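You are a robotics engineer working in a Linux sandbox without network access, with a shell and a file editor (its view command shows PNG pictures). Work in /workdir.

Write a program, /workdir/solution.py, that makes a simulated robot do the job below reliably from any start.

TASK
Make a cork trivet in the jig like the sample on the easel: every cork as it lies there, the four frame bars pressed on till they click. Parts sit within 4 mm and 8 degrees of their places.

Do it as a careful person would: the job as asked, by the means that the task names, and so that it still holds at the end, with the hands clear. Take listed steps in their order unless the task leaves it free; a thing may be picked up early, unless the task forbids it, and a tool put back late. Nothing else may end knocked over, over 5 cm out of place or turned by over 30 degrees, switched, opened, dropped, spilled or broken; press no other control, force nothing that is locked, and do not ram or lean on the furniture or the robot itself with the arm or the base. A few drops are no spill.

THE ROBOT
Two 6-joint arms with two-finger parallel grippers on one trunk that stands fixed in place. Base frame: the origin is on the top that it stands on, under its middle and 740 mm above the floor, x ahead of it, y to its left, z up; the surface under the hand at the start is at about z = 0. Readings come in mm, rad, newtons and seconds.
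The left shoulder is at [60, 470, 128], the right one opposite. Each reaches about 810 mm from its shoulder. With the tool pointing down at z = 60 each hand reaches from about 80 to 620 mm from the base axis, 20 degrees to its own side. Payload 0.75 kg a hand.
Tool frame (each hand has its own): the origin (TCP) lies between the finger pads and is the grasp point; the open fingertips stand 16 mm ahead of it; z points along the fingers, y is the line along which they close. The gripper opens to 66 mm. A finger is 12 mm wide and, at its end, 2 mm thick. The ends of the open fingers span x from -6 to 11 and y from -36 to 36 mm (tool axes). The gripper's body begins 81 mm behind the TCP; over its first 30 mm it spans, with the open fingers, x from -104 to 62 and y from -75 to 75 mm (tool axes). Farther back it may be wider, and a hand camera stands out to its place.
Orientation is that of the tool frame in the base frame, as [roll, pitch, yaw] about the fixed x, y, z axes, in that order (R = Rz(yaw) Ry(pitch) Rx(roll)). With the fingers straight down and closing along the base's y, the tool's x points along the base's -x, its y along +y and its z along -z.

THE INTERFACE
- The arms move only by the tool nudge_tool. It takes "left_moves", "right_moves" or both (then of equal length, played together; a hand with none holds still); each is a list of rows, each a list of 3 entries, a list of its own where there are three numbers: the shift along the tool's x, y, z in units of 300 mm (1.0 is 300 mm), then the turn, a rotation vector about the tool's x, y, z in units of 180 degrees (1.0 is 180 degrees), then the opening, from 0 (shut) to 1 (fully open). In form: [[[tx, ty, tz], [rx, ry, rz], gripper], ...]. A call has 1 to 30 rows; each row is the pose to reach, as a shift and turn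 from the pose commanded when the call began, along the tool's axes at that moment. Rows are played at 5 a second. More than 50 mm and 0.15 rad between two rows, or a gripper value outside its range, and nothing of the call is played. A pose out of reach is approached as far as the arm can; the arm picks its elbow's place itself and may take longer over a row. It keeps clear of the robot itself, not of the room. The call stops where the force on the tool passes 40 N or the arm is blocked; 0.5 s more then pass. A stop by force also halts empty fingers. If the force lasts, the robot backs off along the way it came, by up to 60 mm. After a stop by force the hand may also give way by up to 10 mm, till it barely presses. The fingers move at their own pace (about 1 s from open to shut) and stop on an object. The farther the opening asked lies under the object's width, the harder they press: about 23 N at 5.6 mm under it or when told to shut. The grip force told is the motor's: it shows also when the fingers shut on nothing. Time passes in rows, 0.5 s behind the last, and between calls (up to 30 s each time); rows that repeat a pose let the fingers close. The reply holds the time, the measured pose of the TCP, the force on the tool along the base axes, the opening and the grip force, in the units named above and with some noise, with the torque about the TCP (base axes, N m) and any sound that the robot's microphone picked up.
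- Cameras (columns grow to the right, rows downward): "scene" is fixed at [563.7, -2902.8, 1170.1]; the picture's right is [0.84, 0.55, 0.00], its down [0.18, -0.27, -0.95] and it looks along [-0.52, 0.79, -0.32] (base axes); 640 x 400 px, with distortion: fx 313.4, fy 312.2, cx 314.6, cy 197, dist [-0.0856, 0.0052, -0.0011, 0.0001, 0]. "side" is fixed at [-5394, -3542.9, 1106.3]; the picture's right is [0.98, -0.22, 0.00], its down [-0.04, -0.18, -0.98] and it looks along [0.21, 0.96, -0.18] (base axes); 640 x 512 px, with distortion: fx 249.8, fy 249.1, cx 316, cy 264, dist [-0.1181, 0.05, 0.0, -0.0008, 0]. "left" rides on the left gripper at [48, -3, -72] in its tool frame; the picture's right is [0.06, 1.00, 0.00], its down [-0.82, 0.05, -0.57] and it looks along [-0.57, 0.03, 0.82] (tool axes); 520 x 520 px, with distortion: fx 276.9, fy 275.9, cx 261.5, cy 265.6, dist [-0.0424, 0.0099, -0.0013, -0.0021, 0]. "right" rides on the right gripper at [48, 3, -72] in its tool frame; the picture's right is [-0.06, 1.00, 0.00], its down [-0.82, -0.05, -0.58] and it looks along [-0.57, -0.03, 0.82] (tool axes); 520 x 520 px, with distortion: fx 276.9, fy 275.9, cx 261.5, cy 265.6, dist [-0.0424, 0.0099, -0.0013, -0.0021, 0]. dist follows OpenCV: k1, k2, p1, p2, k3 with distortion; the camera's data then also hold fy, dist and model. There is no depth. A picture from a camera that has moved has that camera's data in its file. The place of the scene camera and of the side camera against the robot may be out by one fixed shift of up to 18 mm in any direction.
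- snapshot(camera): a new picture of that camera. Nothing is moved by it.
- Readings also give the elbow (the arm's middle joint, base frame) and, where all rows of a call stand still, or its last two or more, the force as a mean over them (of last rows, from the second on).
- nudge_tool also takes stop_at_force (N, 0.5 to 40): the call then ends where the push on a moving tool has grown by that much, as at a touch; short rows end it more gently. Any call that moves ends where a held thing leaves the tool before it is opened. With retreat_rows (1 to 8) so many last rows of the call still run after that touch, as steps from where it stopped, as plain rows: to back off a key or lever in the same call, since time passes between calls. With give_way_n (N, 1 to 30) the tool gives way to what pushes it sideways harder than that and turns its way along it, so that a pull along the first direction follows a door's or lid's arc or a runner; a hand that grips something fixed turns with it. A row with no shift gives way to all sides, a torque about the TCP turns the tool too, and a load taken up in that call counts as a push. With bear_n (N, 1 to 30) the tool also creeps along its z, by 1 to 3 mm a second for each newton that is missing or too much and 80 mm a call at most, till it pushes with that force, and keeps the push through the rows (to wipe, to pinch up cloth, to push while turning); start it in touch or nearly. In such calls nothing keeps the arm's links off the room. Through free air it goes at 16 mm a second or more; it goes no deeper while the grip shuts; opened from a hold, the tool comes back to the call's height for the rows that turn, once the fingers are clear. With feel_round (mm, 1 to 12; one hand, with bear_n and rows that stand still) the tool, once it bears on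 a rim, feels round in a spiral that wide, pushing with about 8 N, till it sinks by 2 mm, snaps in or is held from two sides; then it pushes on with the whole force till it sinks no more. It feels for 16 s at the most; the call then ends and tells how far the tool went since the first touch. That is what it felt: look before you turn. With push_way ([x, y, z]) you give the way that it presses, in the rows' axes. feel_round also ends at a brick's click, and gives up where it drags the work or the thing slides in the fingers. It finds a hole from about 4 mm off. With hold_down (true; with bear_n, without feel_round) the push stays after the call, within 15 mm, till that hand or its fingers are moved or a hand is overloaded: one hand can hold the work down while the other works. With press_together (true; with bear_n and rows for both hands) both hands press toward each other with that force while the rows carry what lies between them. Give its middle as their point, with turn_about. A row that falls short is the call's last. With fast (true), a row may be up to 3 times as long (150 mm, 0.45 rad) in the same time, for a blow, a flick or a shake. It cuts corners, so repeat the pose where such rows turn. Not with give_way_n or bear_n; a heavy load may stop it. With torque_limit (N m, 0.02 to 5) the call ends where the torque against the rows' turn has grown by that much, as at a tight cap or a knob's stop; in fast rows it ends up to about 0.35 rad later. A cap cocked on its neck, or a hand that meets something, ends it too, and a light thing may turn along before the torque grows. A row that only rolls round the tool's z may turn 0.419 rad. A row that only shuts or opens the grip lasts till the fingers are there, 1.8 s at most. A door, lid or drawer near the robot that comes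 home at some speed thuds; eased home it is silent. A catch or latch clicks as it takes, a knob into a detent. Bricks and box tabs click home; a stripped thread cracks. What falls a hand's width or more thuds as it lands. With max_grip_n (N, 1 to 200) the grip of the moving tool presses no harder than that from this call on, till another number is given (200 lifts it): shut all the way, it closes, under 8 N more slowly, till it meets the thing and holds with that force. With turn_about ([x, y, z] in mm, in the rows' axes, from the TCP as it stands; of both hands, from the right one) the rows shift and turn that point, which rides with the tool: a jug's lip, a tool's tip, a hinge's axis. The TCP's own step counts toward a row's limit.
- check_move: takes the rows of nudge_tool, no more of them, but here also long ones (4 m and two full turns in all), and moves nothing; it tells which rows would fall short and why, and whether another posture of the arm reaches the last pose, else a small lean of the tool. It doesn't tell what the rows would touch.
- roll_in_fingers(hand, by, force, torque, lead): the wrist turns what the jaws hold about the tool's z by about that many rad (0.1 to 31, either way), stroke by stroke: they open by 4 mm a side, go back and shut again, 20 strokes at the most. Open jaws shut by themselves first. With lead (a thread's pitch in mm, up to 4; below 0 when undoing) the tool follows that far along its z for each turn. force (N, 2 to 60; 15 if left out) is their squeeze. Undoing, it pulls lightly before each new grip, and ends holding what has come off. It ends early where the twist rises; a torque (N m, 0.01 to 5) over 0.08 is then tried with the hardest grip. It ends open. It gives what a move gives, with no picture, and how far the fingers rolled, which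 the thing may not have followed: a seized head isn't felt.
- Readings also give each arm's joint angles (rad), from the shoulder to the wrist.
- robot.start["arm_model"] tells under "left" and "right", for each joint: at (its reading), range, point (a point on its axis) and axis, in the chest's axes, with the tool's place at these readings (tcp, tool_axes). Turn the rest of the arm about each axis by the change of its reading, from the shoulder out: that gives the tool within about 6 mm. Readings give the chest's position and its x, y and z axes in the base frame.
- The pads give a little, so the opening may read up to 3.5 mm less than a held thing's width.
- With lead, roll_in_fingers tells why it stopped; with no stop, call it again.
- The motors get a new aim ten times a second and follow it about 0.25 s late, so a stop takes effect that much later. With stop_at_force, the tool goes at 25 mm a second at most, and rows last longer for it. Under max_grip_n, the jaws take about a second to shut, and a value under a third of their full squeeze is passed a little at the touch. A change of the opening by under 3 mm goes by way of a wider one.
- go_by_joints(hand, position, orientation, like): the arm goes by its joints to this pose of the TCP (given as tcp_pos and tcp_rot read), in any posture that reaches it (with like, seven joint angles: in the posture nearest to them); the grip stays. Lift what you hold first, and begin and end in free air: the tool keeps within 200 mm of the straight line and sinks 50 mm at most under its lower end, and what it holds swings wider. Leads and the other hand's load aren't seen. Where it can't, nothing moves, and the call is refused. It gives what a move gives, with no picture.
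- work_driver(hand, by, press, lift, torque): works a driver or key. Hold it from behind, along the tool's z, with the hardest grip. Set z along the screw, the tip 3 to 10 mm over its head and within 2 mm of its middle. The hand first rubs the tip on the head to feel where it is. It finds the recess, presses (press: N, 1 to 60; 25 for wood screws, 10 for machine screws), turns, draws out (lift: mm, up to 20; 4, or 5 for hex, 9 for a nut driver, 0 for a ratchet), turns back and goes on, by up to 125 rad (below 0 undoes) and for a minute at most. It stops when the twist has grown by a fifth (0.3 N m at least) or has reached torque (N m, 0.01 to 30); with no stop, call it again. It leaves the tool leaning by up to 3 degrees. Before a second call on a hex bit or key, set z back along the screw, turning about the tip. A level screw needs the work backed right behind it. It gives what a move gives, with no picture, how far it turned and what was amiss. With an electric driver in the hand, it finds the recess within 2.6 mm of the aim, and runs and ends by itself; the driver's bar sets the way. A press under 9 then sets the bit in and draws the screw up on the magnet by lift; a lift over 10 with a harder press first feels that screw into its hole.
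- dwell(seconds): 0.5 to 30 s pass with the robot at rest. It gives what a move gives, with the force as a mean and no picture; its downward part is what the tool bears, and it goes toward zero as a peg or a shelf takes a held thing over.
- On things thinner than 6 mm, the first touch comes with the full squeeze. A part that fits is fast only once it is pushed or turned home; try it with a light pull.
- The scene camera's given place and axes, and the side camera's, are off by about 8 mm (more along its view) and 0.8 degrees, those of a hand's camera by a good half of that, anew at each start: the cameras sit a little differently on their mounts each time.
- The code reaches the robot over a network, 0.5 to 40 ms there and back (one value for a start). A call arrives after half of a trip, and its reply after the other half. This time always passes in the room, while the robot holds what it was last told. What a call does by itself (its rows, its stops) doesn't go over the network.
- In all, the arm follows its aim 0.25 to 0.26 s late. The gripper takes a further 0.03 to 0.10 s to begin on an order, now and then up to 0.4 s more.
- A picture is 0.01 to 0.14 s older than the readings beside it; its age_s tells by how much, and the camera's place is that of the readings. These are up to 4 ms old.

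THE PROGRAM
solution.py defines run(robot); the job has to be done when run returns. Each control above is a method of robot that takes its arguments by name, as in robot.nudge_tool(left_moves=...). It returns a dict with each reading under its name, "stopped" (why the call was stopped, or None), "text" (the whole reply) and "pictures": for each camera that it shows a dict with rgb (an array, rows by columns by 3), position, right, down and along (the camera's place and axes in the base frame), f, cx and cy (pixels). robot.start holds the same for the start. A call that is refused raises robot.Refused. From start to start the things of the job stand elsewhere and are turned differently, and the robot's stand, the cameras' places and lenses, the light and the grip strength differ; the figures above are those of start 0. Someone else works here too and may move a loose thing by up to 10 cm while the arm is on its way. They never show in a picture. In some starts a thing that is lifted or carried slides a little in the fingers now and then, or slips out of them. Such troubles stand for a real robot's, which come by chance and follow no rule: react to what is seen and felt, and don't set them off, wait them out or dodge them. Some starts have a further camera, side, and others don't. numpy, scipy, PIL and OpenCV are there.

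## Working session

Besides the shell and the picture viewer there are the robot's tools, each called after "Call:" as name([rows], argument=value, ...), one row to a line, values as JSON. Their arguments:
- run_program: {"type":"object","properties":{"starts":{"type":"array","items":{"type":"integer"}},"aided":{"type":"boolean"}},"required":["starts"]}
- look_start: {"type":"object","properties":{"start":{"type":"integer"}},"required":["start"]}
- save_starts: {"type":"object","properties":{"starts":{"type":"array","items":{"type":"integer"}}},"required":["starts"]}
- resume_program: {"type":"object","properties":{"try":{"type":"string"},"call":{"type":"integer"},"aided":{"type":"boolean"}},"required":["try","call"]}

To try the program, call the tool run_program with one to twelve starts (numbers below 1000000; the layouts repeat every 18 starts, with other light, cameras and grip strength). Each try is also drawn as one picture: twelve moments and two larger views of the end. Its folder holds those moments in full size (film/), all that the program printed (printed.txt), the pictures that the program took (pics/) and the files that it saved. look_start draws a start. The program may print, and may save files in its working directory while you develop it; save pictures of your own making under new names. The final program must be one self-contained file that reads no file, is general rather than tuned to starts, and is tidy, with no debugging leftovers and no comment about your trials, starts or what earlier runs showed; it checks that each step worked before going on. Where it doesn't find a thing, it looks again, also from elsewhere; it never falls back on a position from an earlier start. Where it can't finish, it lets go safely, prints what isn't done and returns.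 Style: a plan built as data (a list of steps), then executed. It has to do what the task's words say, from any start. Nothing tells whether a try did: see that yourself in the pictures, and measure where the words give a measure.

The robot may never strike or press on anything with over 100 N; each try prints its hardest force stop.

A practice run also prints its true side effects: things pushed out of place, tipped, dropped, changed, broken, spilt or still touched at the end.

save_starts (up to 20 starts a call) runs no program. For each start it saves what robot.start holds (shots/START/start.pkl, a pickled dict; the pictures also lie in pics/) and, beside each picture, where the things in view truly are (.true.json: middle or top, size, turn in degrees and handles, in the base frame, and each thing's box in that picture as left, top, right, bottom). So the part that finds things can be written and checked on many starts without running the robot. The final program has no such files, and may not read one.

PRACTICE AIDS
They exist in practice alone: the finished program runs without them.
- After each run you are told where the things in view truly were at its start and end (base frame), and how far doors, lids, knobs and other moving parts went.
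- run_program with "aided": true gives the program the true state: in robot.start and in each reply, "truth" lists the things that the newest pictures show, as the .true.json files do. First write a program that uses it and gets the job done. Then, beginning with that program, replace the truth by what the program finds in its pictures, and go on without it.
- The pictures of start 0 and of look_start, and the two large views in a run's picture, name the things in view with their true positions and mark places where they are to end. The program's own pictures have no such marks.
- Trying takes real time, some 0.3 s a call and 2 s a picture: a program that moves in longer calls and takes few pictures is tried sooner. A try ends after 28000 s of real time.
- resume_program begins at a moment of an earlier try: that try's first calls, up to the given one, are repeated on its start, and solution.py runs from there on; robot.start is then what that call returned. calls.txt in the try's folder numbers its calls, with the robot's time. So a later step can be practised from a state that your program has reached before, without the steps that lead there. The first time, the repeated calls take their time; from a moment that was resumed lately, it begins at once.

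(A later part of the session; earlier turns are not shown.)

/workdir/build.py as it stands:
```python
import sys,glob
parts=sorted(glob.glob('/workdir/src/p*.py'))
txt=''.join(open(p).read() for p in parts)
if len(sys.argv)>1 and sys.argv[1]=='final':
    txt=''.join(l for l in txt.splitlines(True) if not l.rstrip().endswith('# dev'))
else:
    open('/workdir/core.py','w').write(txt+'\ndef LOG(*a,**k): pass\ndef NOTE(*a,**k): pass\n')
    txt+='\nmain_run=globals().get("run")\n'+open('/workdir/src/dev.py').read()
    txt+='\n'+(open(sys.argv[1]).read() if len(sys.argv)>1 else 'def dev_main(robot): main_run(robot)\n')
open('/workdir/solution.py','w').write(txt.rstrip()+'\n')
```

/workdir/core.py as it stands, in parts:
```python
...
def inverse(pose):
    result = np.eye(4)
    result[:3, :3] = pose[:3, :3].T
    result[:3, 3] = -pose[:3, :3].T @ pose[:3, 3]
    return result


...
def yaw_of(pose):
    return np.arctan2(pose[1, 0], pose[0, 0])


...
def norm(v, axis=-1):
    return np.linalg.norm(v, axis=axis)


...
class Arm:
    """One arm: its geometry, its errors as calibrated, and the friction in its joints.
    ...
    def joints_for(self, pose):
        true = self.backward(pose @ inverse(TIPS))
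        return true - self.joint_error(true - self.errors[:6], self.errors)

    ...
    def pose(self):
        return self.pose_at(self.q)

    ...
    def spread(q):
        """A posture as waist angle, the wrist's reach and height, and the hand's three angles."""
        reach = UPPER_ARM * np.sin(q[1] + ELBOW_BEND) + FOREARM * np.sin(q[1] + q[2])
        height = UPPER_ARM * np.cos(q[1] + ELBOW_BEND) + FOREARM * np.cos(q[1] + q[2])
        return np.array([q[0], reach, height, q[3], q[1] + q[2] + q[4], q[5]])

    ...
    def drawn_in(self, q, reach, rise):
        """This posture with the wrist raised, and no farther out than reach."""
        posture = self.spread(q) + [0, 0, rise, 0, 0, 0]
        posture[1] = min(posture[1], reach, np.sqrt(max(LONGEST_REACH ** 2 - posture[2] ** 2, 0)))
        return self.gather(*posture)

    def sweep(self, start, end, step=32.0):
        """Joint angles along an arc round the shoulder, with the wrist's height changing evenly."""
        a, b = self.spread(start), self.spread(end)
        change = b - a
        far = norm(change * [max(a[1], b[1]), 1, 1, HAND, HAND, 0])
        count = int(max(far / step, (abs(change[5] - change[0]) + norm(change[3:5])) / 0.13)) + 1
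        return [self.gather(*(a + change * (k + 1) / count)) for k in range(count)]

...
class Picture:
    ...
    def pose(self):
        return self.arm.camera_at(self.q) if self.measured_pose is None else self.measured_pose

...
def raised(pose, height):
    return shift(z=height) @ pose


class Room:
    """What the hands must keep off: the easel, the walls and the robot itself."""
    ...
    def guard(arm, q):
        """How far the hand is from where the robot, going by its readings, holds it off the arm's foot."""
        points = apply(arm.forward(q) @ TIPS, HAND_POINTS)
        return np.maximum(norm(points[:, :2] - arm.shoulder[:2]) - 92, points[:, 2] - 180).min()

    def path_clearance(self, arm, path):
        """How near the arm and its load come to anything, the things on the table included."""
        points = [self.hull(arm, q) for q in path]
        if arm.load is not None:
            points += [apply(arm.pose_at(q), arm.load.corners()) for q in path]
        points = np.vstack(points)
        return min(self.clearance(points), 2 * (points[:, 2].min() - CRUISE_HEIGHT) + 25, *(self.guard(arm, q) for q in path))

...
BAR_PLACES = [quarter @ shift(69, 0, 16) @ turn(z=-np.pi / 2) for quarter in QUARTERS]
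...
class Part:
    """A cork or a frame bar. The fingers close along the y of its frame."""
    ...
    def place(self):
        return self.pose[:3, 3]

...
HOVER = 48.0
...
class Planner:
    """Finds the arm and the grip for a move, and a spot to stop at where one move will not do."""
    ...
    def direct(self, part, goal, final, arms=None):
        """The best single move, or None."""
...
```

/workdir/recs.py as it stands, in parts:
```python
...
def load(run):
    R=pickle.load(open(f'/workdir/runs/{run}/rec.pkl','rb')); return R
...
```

```bash
cd /workdir; head -c 9000 runs/014*/log.txt; python - <<'E'
import pickle
S=pickle.load(open('scenes.pkl','rb'))
import numpy as np
np.set_printoptions(precision=0,suppress=True,linewidth=200)
print(type(S), list(S)[:20])
s=S[8]
print({k:type(v) for k,v in s.items()})
E
```

```text
[43 68s] stock [('p', 166, 351), ('p', 223, 348), ('s', 517, -279), ('p', 160, 156), ('p', 220, 279), ('p', 217, 216), ('l', 376, 306), ('r', 295, -273), ('r', 241, -282), ('p', 163, 285), ('p', 163, 222), ('r', 229, -219), ('l', 496, 240), ('g', 151, -174), ('r', 283, -210), ('p', 217, 153), ('s', 394, -303)]
[43 68s] the middle cork of the far left quarter red right 0.09 True [ 283.   -210.15   18.  ]
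[46 79s]   sight [-2.  4.  0.] 0.00
[46 79s]   lying red [24, 24, 12, 13] [ 1.32 -1.16 -1.17  0.   -0.   -0.03]
[47 80s]     settle 0 [ 0.33 -0.2   1.19] 0.15
[48 82s]     settle 0 [-0.45  0.14 -0.45] 0.07
[49 84s]   gripped 43.20 20.70 [-0.5   0.02 -1.66]
[53 88s]   board True [ 1.38 -1.04  0.67] opening 43.20
[54 89s]     settle 0 [-0.6  -0.24 -0.83] -0.08
[55 90s]     settle 1 [ 0.22 -0.73 -0.63] -0.07
[56 91s]     settle 2 [-0.22 -0.29 -1.64] -0.05
[57 92s]     settle 3 [-0.54  2.01  1.6 ] -0.11
[58 93s]     settle 4 [ 0.74 -0.54 -1.59] 0.36
[59 94s]     settle 5 [ 0.24  0.38 -0.17] -0.07
[61 95s]   down [-0.04 -0.62 -0.23]
[62 96s]   let go 49.00 [-0.35  0.24 -2.19]
[66 100s] the middle cork of the near left quarter red right 0.03 True [ 229.   -219.15   18.  ]
[68 103s]   sight [-2. -2.  0.] 0.00
[68 103s]   lying red [24, 24, 12, 13] [ 0.32  2.09 -0.94  0.   -0.   -0.03]
[69 104s]     settle 0 [-0.11  0.99  1.29] 0.31
[70 105s]     settle 1 [ 0.79  0.04 -0.22] -0.19
[71 107s]     settle 0 [ 0.63 -0.08  0.71] 0.18
[72 109s]   gripped 42.70 19.90 [ 0.06 -0.47  0.33]
[76 113s]   board True [-0.42  1.29  0.18] opening 42.70
[77 114s]     settle 0 [ 0.91 -0.96 -1.32] 0.15
[78 115s]     settle 1 [ 0.28 -0.46 -2.7 ] -0.20
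[79 116s]     settle 2 [-0.78  0.56 -0.85] 0.05
[80 117s]     settle 3 [-0.65 -1.01 -2.96] 0.08
[81 118s]     settle 4 [-0.53 -1.14 -2.44] -0.06
[82 119s]     settle 5 [ 0.29  0.23 -0.22] 0.00
[84 121s]   down [ 1.09 -0.14  0.29]
[85 122s]   let go 49.00 [ 1.15 -0.37 -0.24]
[89 126s] the middle cork of the near right quarter red right 0.04 True [ 295.   -273.15   18.  ]
[91 129s]   sight [0. 0. 0.] 0.00
[91 129s]   lying red [24, 24, 12, 14] [ 0.76  1.94 -1.43  0.   -0.   -0.03]
[92 130s]     settle 0 [ 1.19 -0.11  1.67] -0.22
[93 131s]     settle 1 [ 0.25 -0.34 -0.53] -0.02
[94 133s]     settle 0 [-0.22  1.59  0.2 ] 0.17
[95 134s]     settle 1 [0.79 1.38 1.73] -0.10
[96 134s]     settle 2 [-0.58 -0.04 -1.18] 0.30
[97 136s]   gripped 42.90 20.10 [-1.18 -0.36 -1.76]
[101 140s]   board True [-1.27  0.19 -0.3 ] opening 42.90
[102 142s]     settle 0 [ 0.37  0.14 -1.4 ] -0.05
[103 143s]     settle 1 [ 0.7  -0.55 -2.38] -0.14
[104 144s]     settle 2 [-0.23 -0.84 -2.61] 0.08
[105 145s]     settle 3 [-0.22 -0.84 -2.21] 0.08
[106 146s]     settle 4 [ 0.77 -0.27 -0.14] -0.33
[107 146s]     settle 5 [0.28 0.01 0.  ] -0.05
[109 148s]   down [-0.18  0.81  1.46]
[110 149s]   let go 48.90 [0.46 0.03 0.18]
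[114 153s] the middle cork of the far right quarter red right 0.03 True [ 241.   -282.15   18.  ]
[116 155s]   sight [-2. -2.  0.] 0.00
[116 155s]   lying red [24, 24, 13, 14] [ 0.39  1.41 -1.22  0.   -0.   -0.03]
[117 157s]     settle 0 [-0.04  0.53  0.28] 0.19
[118 158s]     settle 0 [-0.31  0.78 -0.02] -0.00
[119 160s]   gripped 43.00 19.70 [-0.72  0.07 -0.81]
[123 165s]   board True [-1.34 -0.13 -0.04] opening 43.00
[124 166s]     settle 0 [-0.11 -0.66 -2.83] 0.21
[125 167s]     settle 1 [ 0.42 -0.95 -2.98] -0.19
[126 168s]     settle 2 [ 0.44 -0.47 -0.3 ] 0.10
[127 169s]     settle 3 [ 0.23 -0.53 -1.6 ] 0.14
[128 170s]     settle 4 [0.19 0.26 0.76] 0.10
[130 171s]   down [ 0.26 -0.11  0.39]
[131 172s]   let go 49.10 [-0.39 -0.4  -1.65]
[135 176s] the outer cork of the far left quarter pale left 0.06 True [217.   152.85  18.  ]
[138 184s]   sight [ 0. -2.  0.] 0.00
[138 184s]   lying pale [25, 25, 13, 13] [-0.96 -0.35  0.13 -0.    0.   -0.03]
[139 185s]     settle 0 [ 1.03 -0.79  0.81] -0.29
[140 186s]     settle 1 [-0.53 -0.   -1.54] -0.21
[141 187s]     settle 0 [-0.33 -0.71  1.01] 0.01
[142 189s]   gripped 42.80 20.00 [-0.08 -0.62 -0.39]
[146 193s]   board True [-0.47  2.89 -0.81] opening 42.80
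[147 194s]     settle 0 [-1.06  2.06 -2.75] -0.07
[148 195s]     settle 1 [ 0.75 -1.06  2.28] 0.28
[149 196s]     settle 2 [-0.17 -0.08 -0.3 ] -0.06
[151 198s]   down [0.61 0.57 0.14]
[152 199s]   let go 48.90 [ 0.34  0.77 -0.84]
[156 202s] the outer cork of the near left quarter pale left 0.05 True [160.   155.85  18.  ]
[158 205s]   sight [-2.  0.  0.] 0.00
[158 205s]   lying pale [18, 25, 14, 14] [ 1.29 -0.35 -1.61  0.   -0.   -0.04]
[159 206s]     settle 0 [-0.44  0.05  1.01] -0.00
[160 207s]     settle 0 [-0.04 -0.   -0.1 ] 0.01
[161 210s]   gripped 42.90 20.30 [-0.29  0.35 -0.78]
[165 214s]   board True [-0.13 -0.47 -0.16] opening 42.90
[166 216s]     settle 0 [0.33 0.74 0.32] -0.43
[167 216s]     settle 1 [ 0.34 -0.15 -0.24] -0.23
[169 218s]   down [ 0.19 -0.23  0.8 ]
[170 219s]   let go 48.90 [-0.3  -0.32 -0.06]
[174 223s] the outer cork of the near right quarter pale left 0.07 True [217.   215.85  18.  ]
[176 226s]   sight [0. 2. 0.] 0.00
[176 226s]   lying pale [19, 25, 13, 13] [ 0.38 -0.58 -0.07 -0.    0.   -0.03]
[177 228s]     settle 0 [ 0.41  0.31 -0.31] 0.15
[178 229s]     settle 0 [ 0.19 -0.13 -0.26] -0.17
[179 231s]   gripped 43.00 19.20 [-0.1   0.19 -1.14]
[183 235s]   board True [ 1.2  -0.65  0.59] opening 43.00
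[184 237s]     settle 0 [-1.29  1.32 -3.16] -0.04
[185 238s]     settle 1 [ 0.44  1.81 -6.57] 0.07
[186 239s]     settle 2 [ 0.34  0.04 -0.61] 0.15
[188 241s]   down [-0.   -0.14  1.44]
[189 242s]   let go 49.10 [-0.1   0.07  1.04]
[193 245s] the outer cork of the far right quarter pale left 0.09 True [163.   221.85  18.  ]
[195 248s]   sight [-2. -2.  0.] 0.00
[195 248s]   lying pale [21, 25, 14, 14] [ 0.75 -0.18 -1.38  0.   -0.   -0.03]
[196 249s]     settle 0 [ 1.21 -0.9   2.16] 0.01
[197 250s]     settle 1 [ 0.72 -0.86  0.16] -0.01
[198 251s]     settle 2 [ 0.42 -0.21  2.09] 0.12
[199 252s]     settle 0 [ 0.16 -0.07 -0.38] -0.09
[200 254s]   gripped 42.80 20.20 [ 0.15  0.15 -0.87]
[204 260s]   board True [ 0.34 -0.45 -0.4 ] opening 42.80
[205 261s]     settle 0 [-1.12  1.13 -3.42] -0.08
[206 262s]     settle 1 [-0.31 -0.7   0.04] 0.06
[207 263s]     settle 2 [-0.53  0.54 -4.61] 0.12
[208 264s]     settle 3 [-0.91  0.77 -2.93] -0.26
[209 265s]     settle 4 [ 0.5   0.21 -0.67] 0.06
[210 266s]     settle 5 [ 0.15 -0.21 -0.51] 0.06
[212 268s]   down [-0.91 -0.19  0.44]
[213 269s]   let go 49.30 [-1.55  0.74 -3.94]
[217 272s] the inner cork of the far left quarter pale left 0.06 True [220.   278.85  18.  ]
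[219 276s]   sight [0. 4. 0.] 0.00
[219 276s]   lying pale [21, 25, 14, 13] [-0.58 -0.75  0.11 -0.    0.   -0.04]
[220 277s]     settle 0 [ 1.06 -1.05  2.55] 0.12
[221 278s]     settle 1 [-0.9   0.28 -0.33] 0.23
[222 280s]     settle 0 [ 0.62 -0.21  0.49] -0.19
[223 282s]   gripped 43.10 19.80 [ 0.45 -0.67 -0.43]
[227 286s]   board True [ 0.15  1.02 -0.16] opening 43.10
[228 287s]     settle 0 [ 0.14  1.29 -3.2 ] 0.04
[229 288s]     settle 1 [-0.6  -0.31 -3.09] 0.05
[230 290s]     settle 2 [-0.42  0.11 -2.06] -0.06
[231 290s]     settle 3 [-0.54 -0.27  0.89] -0.04
[232 291s]     settle 4 [-0.52  0.16  0.5 ] 0.01
[234 293s]   down [-0.32 -0.26  1.91]
[235 294s]   let go 49.10 [-0.49  0.03  1.32]
[239 298s] the inner cork of the near left quarter pale left 0.04 True [163.   284.85  18.  ]
[241 300s]   sight [0. 0. 0.] 0.00
[241 300s]   lying pale [20, 25, 14, 14] [ 1.25 -0.22 -1.19  0.   -0.   -0.04]
[242 302s]     settle 0 [ 0.46 -0.1   1.02] 0.11
[243 303s]     settle 0 [ 1.29 -0.3  -0.33] -0.09
[244 304s]     settle 1 [-0.23 -0.3   0.16] -0.08
[245 306s]   gripped 42.70 20.60 [-0.83  0.01  1.07]
[249 311s]   board True [-0.43 -0.94 -0.13] opening 42.70
[250 312s]     settle 0 [ 0.02  1.41 -4.52] 0.03
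[251 313s]     settle 1 [-1.14  1.39 -7.55] 0.17
[252 315s]     settle 2 [-0.36  0.5  -0.61] -0.16
[253 316s]     settle 3 [-0.05  0.38 -0.62] 0.15
[255 317s]   down [ 0.02 -1.06  2.38]
[256 318s]   let go 49.00 [ 0.06 -0.78  1.91]
[260 322s] the inner cork of the near right quarter pale left 0.05 True [223.   347.85  18.  ]
[262 326s]   sight [ 0. -2.  0.] 6.00
[262 326s]   lying pale [25, 23, 13, 13] [ 1.12 -0.23  0.24  0.   -0.   -0.04]
[263 327s]     settle 0 [ 1.02 -0.5   0.88] -0.43
[264 328s]     settle 1 [ 1.46 -0.98  0.16] 0.46
[265 329s]     settle 2 [-1.05  0.64 -0.62] -0.04
[266 330s]     settle 3 [ 0.23 -0.44  0.18] -0.04
[267 331s]     settle 0 [-0.31 -0.4  -0.38] 0.13
[268 333s]   gripped 42.80 20.00 [-0.53 -0.21 -0.78]
[273 341s]   board True [-0.6   0.47  0.56] opening 42.80
[274 342s]     settle 0 [-0.46  1.57 -7.98] -0.05
[275 344s]     settle 1 [-0.11  1.15 -5.05] -0.02
[276 345s]     settle 2 [-0.42  1.93 -5.77] -0.04
[277 346s]     settle 3 [ 0.33  0.21 -0.66] -0.10
[279 348s]   down [0.62 0.06 3.94]
[280 349s]   let go 48.80 [0.53 0.2  3.36]
[284 352s] the inner cork of the far right quarter pale left 0.13 True [166.   350.85  18.  ]
[286 356s]   sight [ 0. -2.  0.] 0.00
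[286 356s]<class 'dict'> [0, 1, 2, 3, 4, 5, 6, 7, 8, 9, 10, 11, 12, 13, 14, 15, 16, 17]
{'start': <class 'dict'>, 'errors': <class 'list'>, 'board': <class 'numpy.ndarray'>, 'easel': <class 'numpy.ndarray'>, 'walls': <class 'list'>, 'table': <class 'numpy.ndarray'>, 'places': <class 'numpy.ndarray'>, 'parts': <class 'list'>}
```

```bash
cd /workdir; ls runs runs/014_start8 runs/017*; python - <<'E'
import pickle, numpy as np
from core import *
np.set_printoptions(precision=0,suppress=True,linewidth=200)
S=pickle.load(open('scenes.pkl','rb'))
for k,s in S.items():
    print(k,'board',s['board'][:2,3],'easel',s['easel'][:2,3],round(np.degrees(yaw_of(s['easel']))),' '.join(f"{p[1][0]}({p[2][0,3]:.0f},{p[2][1,3]:.0f},{np.degrees(yaw_of(p[2])):.0f})" for p in s['parts'] if p[0]>0.55 and p[1] in('long','short','gold')), 'pale',np.mean([p[2][:2,3] for p in s['parts'] if p[0]>.55 and p[1]=='pale'],0),'red',np.mean([p[2][:2,3] for p in s['parts'] if p[0]>.55 and p[1]=='red'],0), sum(p[0]>.55 and p[1]=='red' for p in s['parts']))
E
```

```text
runs:
002_start6
003_start6
004_start8
005_start12
005_start8
006_start8
007_start8
008_start8
009_start3
010_start3
011_start0
011_start3
012_start0
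012_start1
012_start2
012_start3
012_start4
012_start5
012_start6
012_start7
012_start8
013_start0
013_start10
013_start11
013_start12
013_start13
013_start14
013_start15
013_start16
013_start17
013_start9
014_start8
015_start8
016_start8
017_start8
018_start8

runs/014_start8:
calls.txt
film.png
log.txt
printed.txt
rec.pkl
solution.py

runs/017_start8:
calls.txt
film
film.png
log.txt
pics
printed.txt
rec.pkl
solution.py
0 board [317. -51.] easel [526. -44.] -11 g(328,-482,0) s(373,-299,54) l(484,199,138) s(661,-230,132) l(487,343,162) pale [242. 228.] red [ 228. -257.] 4
1 board [267.  48.] easel [490.  80.] 3 g(220,-362,0) l(511,274,54) s(421,-143,24) l(34,217,108) s(580,-182,60) pale [326. 344.] red [ 208. -167.] 4
2 board [270.  50.] easel [484.  76.] -6 l(433,447,72) g(151,-315,0) l(475,270,66) s(514,-153,120) s(352,-150,102) pale [235. 334.] red [ 240. -135.] 4
3 board [321.  96.] easel [566.  58.] 36 l(538,343,60) l(349,436,84) g(112,64,0) s(505,-251,48) s(355,-53,6) pale [220. 386.] red [ 324. -173.] 4
4 board [320.  57.] easel [514. 102.] -12 g(181,22,0) l(154,337,66) l(523,376,84) s(448,-407,114) s(532,-266,42) pale [314. 359.] red [ 381. -209.] 4
5 board [320.  51.] easel [544.  44.] 2 g(235,-389,0) l(559,301,24) s(424,-326,90) s(490,-149,144) l(397,340,102) pale [273. 349.] red [ 202. -188.] 4
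6 board [315.  50.] easel [548.  52.] 2 g(448,-384,0) s(358,-96,18) s(523,-186,126) l(526,408,72) l(544,246,0) pale [300. 333.] red [ 367. -207.] 4
7 board [322.  96.] easel [528. 114.] 12 g(439,-191,0) l(430,397,66) s(517,-89,162) s(514,-188,90) l(595,367,156) pale [273. 400.] red [ 330. -168.] 4
8 board [268.   2.] easel [ 506. -106.] 2 g(151,-174,0) s(520,-279,138) l(376,306,102) s(400,-306,138) l(502,240,156) pale [194. 250.] red [ 263. -247.] 4
9 board [322.  48.] easel [510.  60.] 3 g(466,-71,0) l(574,232,168) l(433,328,96) s(559,-164,0) s(274,-431,168) pale [245. 322.] red [ 291. -179.] 4
10 board [319. -50.] easel [548. -38.] 20 g(484,-394,0) l(463,296,24) l(577,143,0) s(481,-265,72) s(130,-280,138) pale [280. 245.] red [ 344. -291.] 4
11 board [321. -51.] easel [520. -50.] 1 g(616,-317,0) l(409,262,78) l(472,277,90) s(406,-407,78) s(544,-245,78) pale [223. 213.] red [ 314. -293.] 4
12 board [214.   1.] easel [426.  -2.] -11 g(76,-340,0) l(391,188,6) l(400,365,96) s(355,-202,18) s(280,-358,24) pale [196. 259.] red [ 170. -196.] 4
13 board [322.  52.] easel [550.  10.] -26 g(493,-154,0) s(280,-94,18) s(301,-352,150) l(472,233,126) l(604,356,12) pale [286. 340.] red [ 374. -215.] 4
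14 board [317.   0.] easel [560.  10.] 10 g(367,-161,0) l(409,226,96) s(553,-215,90) l(622,217,138) s(397,-416,54) pale [307. 248.] red [ 223. -246.] 4
15 board [312.  51.] easel [534. -46.] -18 g(340,-308,0) s(226,-377,90) s(472,-284,138) l(493,292,126) l(613,226,78) pale [322. 357.] red [ 198. -175.] 4
16 board [318. 100.] easel [510. 118.] 4 g(208,-343,0) s(577,-76,18) l(499,371,72) s(496,-172,174) l(568,317,90) pale [307. 338.] red [ 321. -116.] 4
17 board [271.  -3.] easel [510.  30.] -2 g(208,-155,0) s(535,-149,168) l(352,325,90) s(304,-428,0) l(553,244,96) pale [241. 305.] red [ 294. -278.] 4
```

View /workdir/runs/014_start8/film.png

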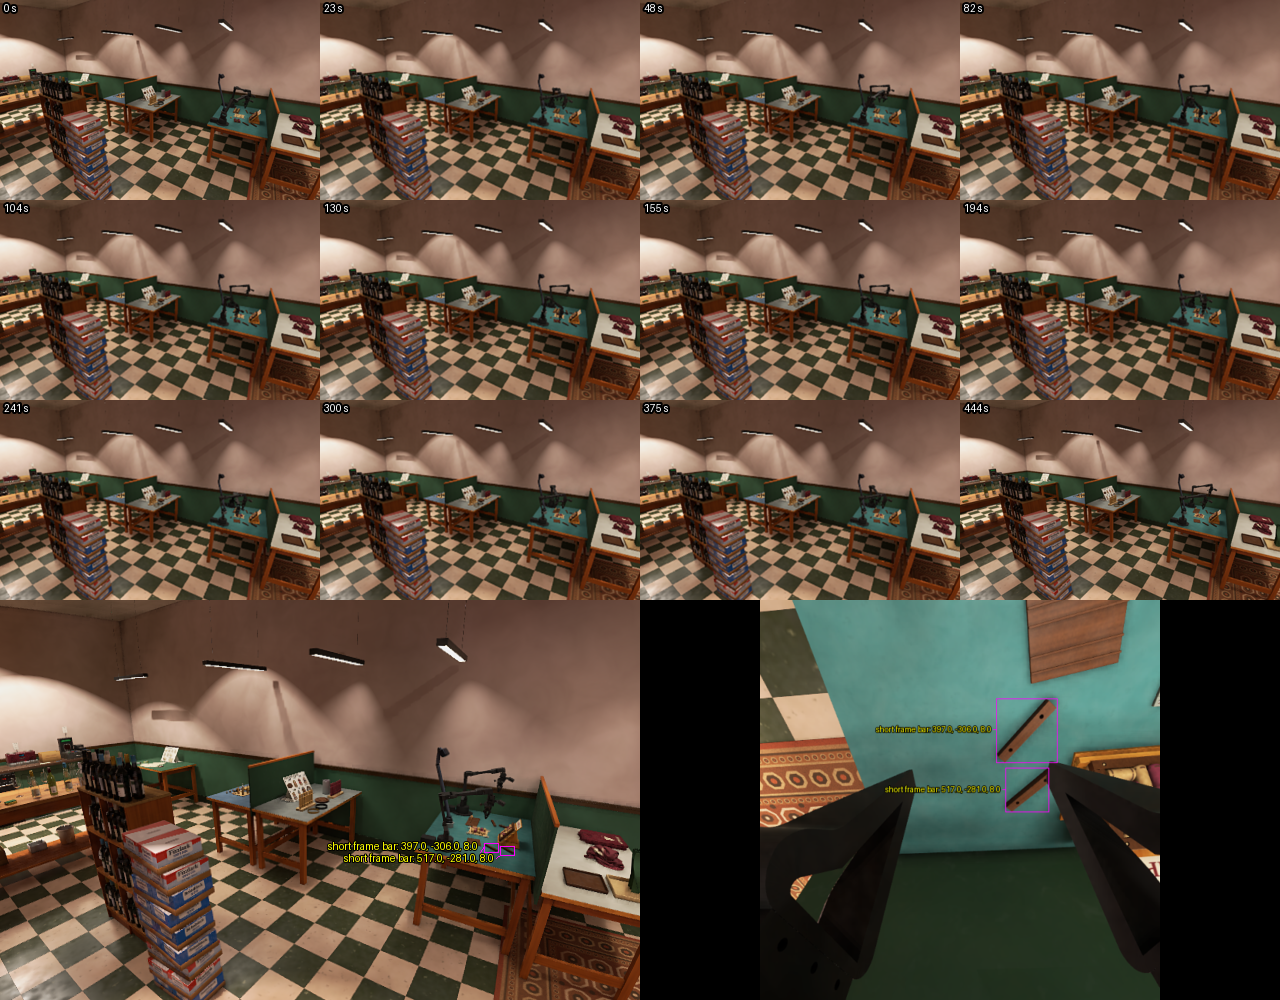

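```bash
cd /workdir; cat > t7.py <<'E'
# offline test of planner and routes with ideal arms
import pickle, sys, time, numpy as np, core
from core import *
np.set_printoptions(precision=2,suppress=True,linewidth=200)
S=pickle.load(open('scenes.pkl','rb'))
class Fake:
    Refused=Exception
class IArm(Arm):
    qq=None
    @property
    def q(self): return Arm.q.fget(self) if self.qq is None else self.qq
def scene(k):
    s=S[k]; rb=Fake(); rb.start=s['start']
    arms=[IArm(rb,h) for h in ('left','right')]
    for a,e in zip(arms,s['errors']): a.errors=e
    room=Room(arms); room.easel=s['easel']; room.walls=s['walls']
    parts=[Part(kind,pose) for sc,kind,pose in s['parts'] if sc>0.55]
    return s,arms,room,parts
if __name__=='__main__':
    s,arms,room,parts=scene(8); pl=Planner(room); a=arms[1]
    part=[p for p in parts if p.kind=='short' and p.place[0]<450][0]
    m=pl.direct(part,s['board']@BAR_PLACES[1],True); print(m.cost,m.arm.side)
    a.qq=a.joints_for(raised(part.pose@m.grip,HOVER)); a.load=Part('short',inverse(m.grip))
    goal=raised(m.goal@m.grip,HOVER); start,end=a.q,a.joints_for(goal); print(start,end,a.spread(start),a.spread(end))
    for rise, reach in [(0, 600), (25, 600), (0, 480), (25, 400), (70, 520), (70, 400), (130, 480),(130, 330), (200, 480), (200, 330)]:
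        stops = [start] + [a.drawn_in(q, reach, rise) for q in (start, end) if reach < 600 or rise] + [end]
        path = [q for x, b in zip(stops, stops[1:]) if norm(x - b) > 1e-3 for q in a.sweep(x, b)] or [end]
        print(rise,reach,np.array([room.path_clearance(a,[q]) for q in path]).round())
        print('   guard',np.array([room.guard(a,q) for q in path]).round())
E
python build.py; python t7.py
```

```text
0.303186508098818 right
[ 0.56  0.1   1.98 -0.08  1.04  1.32] [ 1.07  1.11  0.22  0.23  1.89 -2.09] [  0.56 351.93 146.42  -0.08   3.12   1.32] [  1.07 586.44 152.12   0.23   3.22  -2.09]
0 600 [  19.   17.   14.   12.    9.    6.    0.  -18.  -24.  -26.  -23.  -19.  -13.   -9.   -9.   -9.   -9.   -9.   -8.   -7.   -5.   -4.   -1.    1.    4.    7.   11.   14.   17.   21.   24.  -29. -170.]
   guard [174. 178. 183. 189. 197. 206. 216. 227. 239. 248. 255. 263. 272. 277. 282. 289. 293. 294. 297. 300. 305. 311. 318. 327. 337. 348. 360. 373. 379. 382. 387. 382. 363.]
25 600 [  55.   56.   58.   60.   43.   38.   25.    5.   -8.   -8.   -6.   -3.    1.    6.   12.   20.   28.   37.   42.   42.   43.   45.   47.   49.   52.   54.   58.   61.   64.   68.   71.   75.   78.
   80.   33. -170.]
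   guard [172. 173. 176. 181. 186. 193. 201. 210. 220. 231. 240. 246. 253. 261. 265. 270. 275. 279. 279. 280. 283. 287. 292. 299. 306. 315. 326. 337. 349. 355. 358. 361. 366. 372. 382. 363.]
0 480 [  19.   17.   14.   12.    9.    7.    4.   -3.   -4.   -4.   -4.   -6.   -7.   -8.   -9.   -9.   -8.   -8.   -7.   -6.   -5.   -3.   -1.    1.    4.    7.   10.   14.   17.   21.   24.   27.   30.
   30.   30.   30. -170.]
   guard [171. 172. 173. 176. 181. 186. 193. 201. 210. 216. 220. 225. 230. 232. 234. 237. 239. 237. 236. 236. 238. 240. 244. 249. 255. 263. 271. 281. 287. 289. 290. 291. 294. 320. 347. 373. 363.]
25 400 [  55.   59.   64.   66.   54.   54.   42.   25.   17.   19.   23.   29.   36.   43.   43.   42.   42.   43.   43.   44.   45.   46.   48.   50.   53.   56.   59.   62.   65.   68.   72.   75.   77.
   71.   72.   64.   55.   46.   38. -170.]
   guard [172. 169. 167. 166. 167. 169. 172. 176. 182. 188. 191. 193. 196. 199. 198. 198. 198. 199. 194. 190. 188. 187. 187. 188. 191. 195. 200. 206. 213. 217. 217. 215. 215. 215. 246. 276. 307. 338. 369.
 363.]
70 520 [  55.   66.   79.   81.   84.   72.   69.   50.   31.   22.   23.   24.   26.   30.   35.   41.   47.   55.   64.   74.   84.   96.  102.  105.  105.  104.  104.  105.  108.  112.  118.  125.  117.
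  111.  106.  104.  109.  100.   55. -170.]
   guard [172. 172. 172. 173. 174. 177. 181. 187. 194. 202. 211. 221. 228. 233. 239. 246. 249. 252. 256. 258. 258. 258. 260. 262. 266. 272. 279. 286. 296. 306. 316. 321. 322. 325. 328. 333. 350. 366. 381.
 363.]
70 400 [  55.   66.   79.   84.   89.   80.   77.   61.   44.   38.   41.   44.   49.   54.   61.   69.   77.   87.   97.  108.  120.  132.  135.  137.  139.  141.  144.  132.  121.  112.  106.  102.   96.
   85.   77.   71.   72.   77.   87.   90.   70.   50. -170.]
   guard [172. 172. 172. 169. 167. 166. 167. 169. 172. 176. 182. 189. 191. 193. 196. 199. 198. 198. 198. 198. 193. 190. 188. 186. 187. 188. 191. 195. 200. 207. 214. 217. 216. 214. 214. 214. 241. 267. 294.
 320. 347. 373. 363.]
130 480 [  55.   69.   84.   98.  113.  116.  111.   93.   75.   60.   60.   61.   63.   65.   68.   72.   77.   84.   91.  100.  109.  120.  131.  143.  149.  152.  153.  152.  152.  154.  141.  129.  119.
  111.  105.  101.   97.   86.   94.  103.  108.  115.   63. -170.]
   guard [172. 172. 172. 173. 173. 172. 172. 174. 176. 181. 186. 193. 201. 210. 216. 220. 225. 231. 232. 234. 237. 237. 235. 234. 235. 237. 240. 244. 250. 257. 265. 274. 282. 285. 285. 287. 289. 293. 311.
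 328. 346. 364. 380. 363.]
130 330 [  58.   75.   93.  110.  128.  134.  127.  112.   97.   87.   90.   93.   97.  101.  106.  112.  119.  127.  136.  146.  153.  151.  145.  140.  136.  134.  133.  133.  134.  126.  120.  117.  112.
  102.   95.   92.   92.   96.   82.   73.   71.   74.   84.   97.   88.   58. -170.]
   guard [167. 163. 159. 155. 151. 146. 142. 140. 139. 139. 141. 144. 149. 154. 155. 155. 156. 159. 156. 154. 153. 151. 145. 140. 136. 134. 133. 133. 134. 137. 142. 147. 152. 153. 150. 147. 145. 144. 172.
 201. 229. 258. 286. 314. 343. 371. 363.]
200 480 [  56.   72.   88.  104.  120.  136.  147.  131.  114.  105.  103.  102.  102.  103.  105.  107.  110.  115.  120.  127.  134.  143.  153.  163.  174.  186.  193.  196.  193.  180.  164.  149.  136.
  125.  115.  108.  104.  102.   91.   81.   87.   93.  102.  108.  112.  118.   26. -170.]
   guard [172. 172. 172. 173. 173. 173. 174. 173. 172. 173. 175. 179. 184. 191. 198. 207. 212. 216. 221. 226. 226. 228. 231. 230. 228. 227. 227. 229. 232. 236. 242. 249. 258. 267. 272. 273. 273. 274. 277.
 281. 296. 311. 325. 340. 355. 370. 376. 363.]
200 330 [  58.   76.   94.  113.  131.  149.  153.  145.  130.  127.  127.  128.  130.  133.  137.  141.  146.  152.  159.  167.  171.  165.  164.  161.  161.  161.  161.  162.  159.  146.  134.  126.  120.
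  118.  111.  102.   96.   93.   95.   99.   87.   77.   72.   71.   75.   82.   93.  103.  102.   66. -170.]
   guard [169. 166. 163. 160. 158. 155. 153. 152. 153. 154. 155. 155. 156. 156. 157. 157. 161. 168. 172. 173. 171. 165. 164. 161. 161. 161. 161. 162. 164. 163. 162. 160. 159. 157. 156. 163. 162. 161. 163.
 168. 166. 190. 213. 237. 260. 283. 306. 330. 353. 376. 363.]
```

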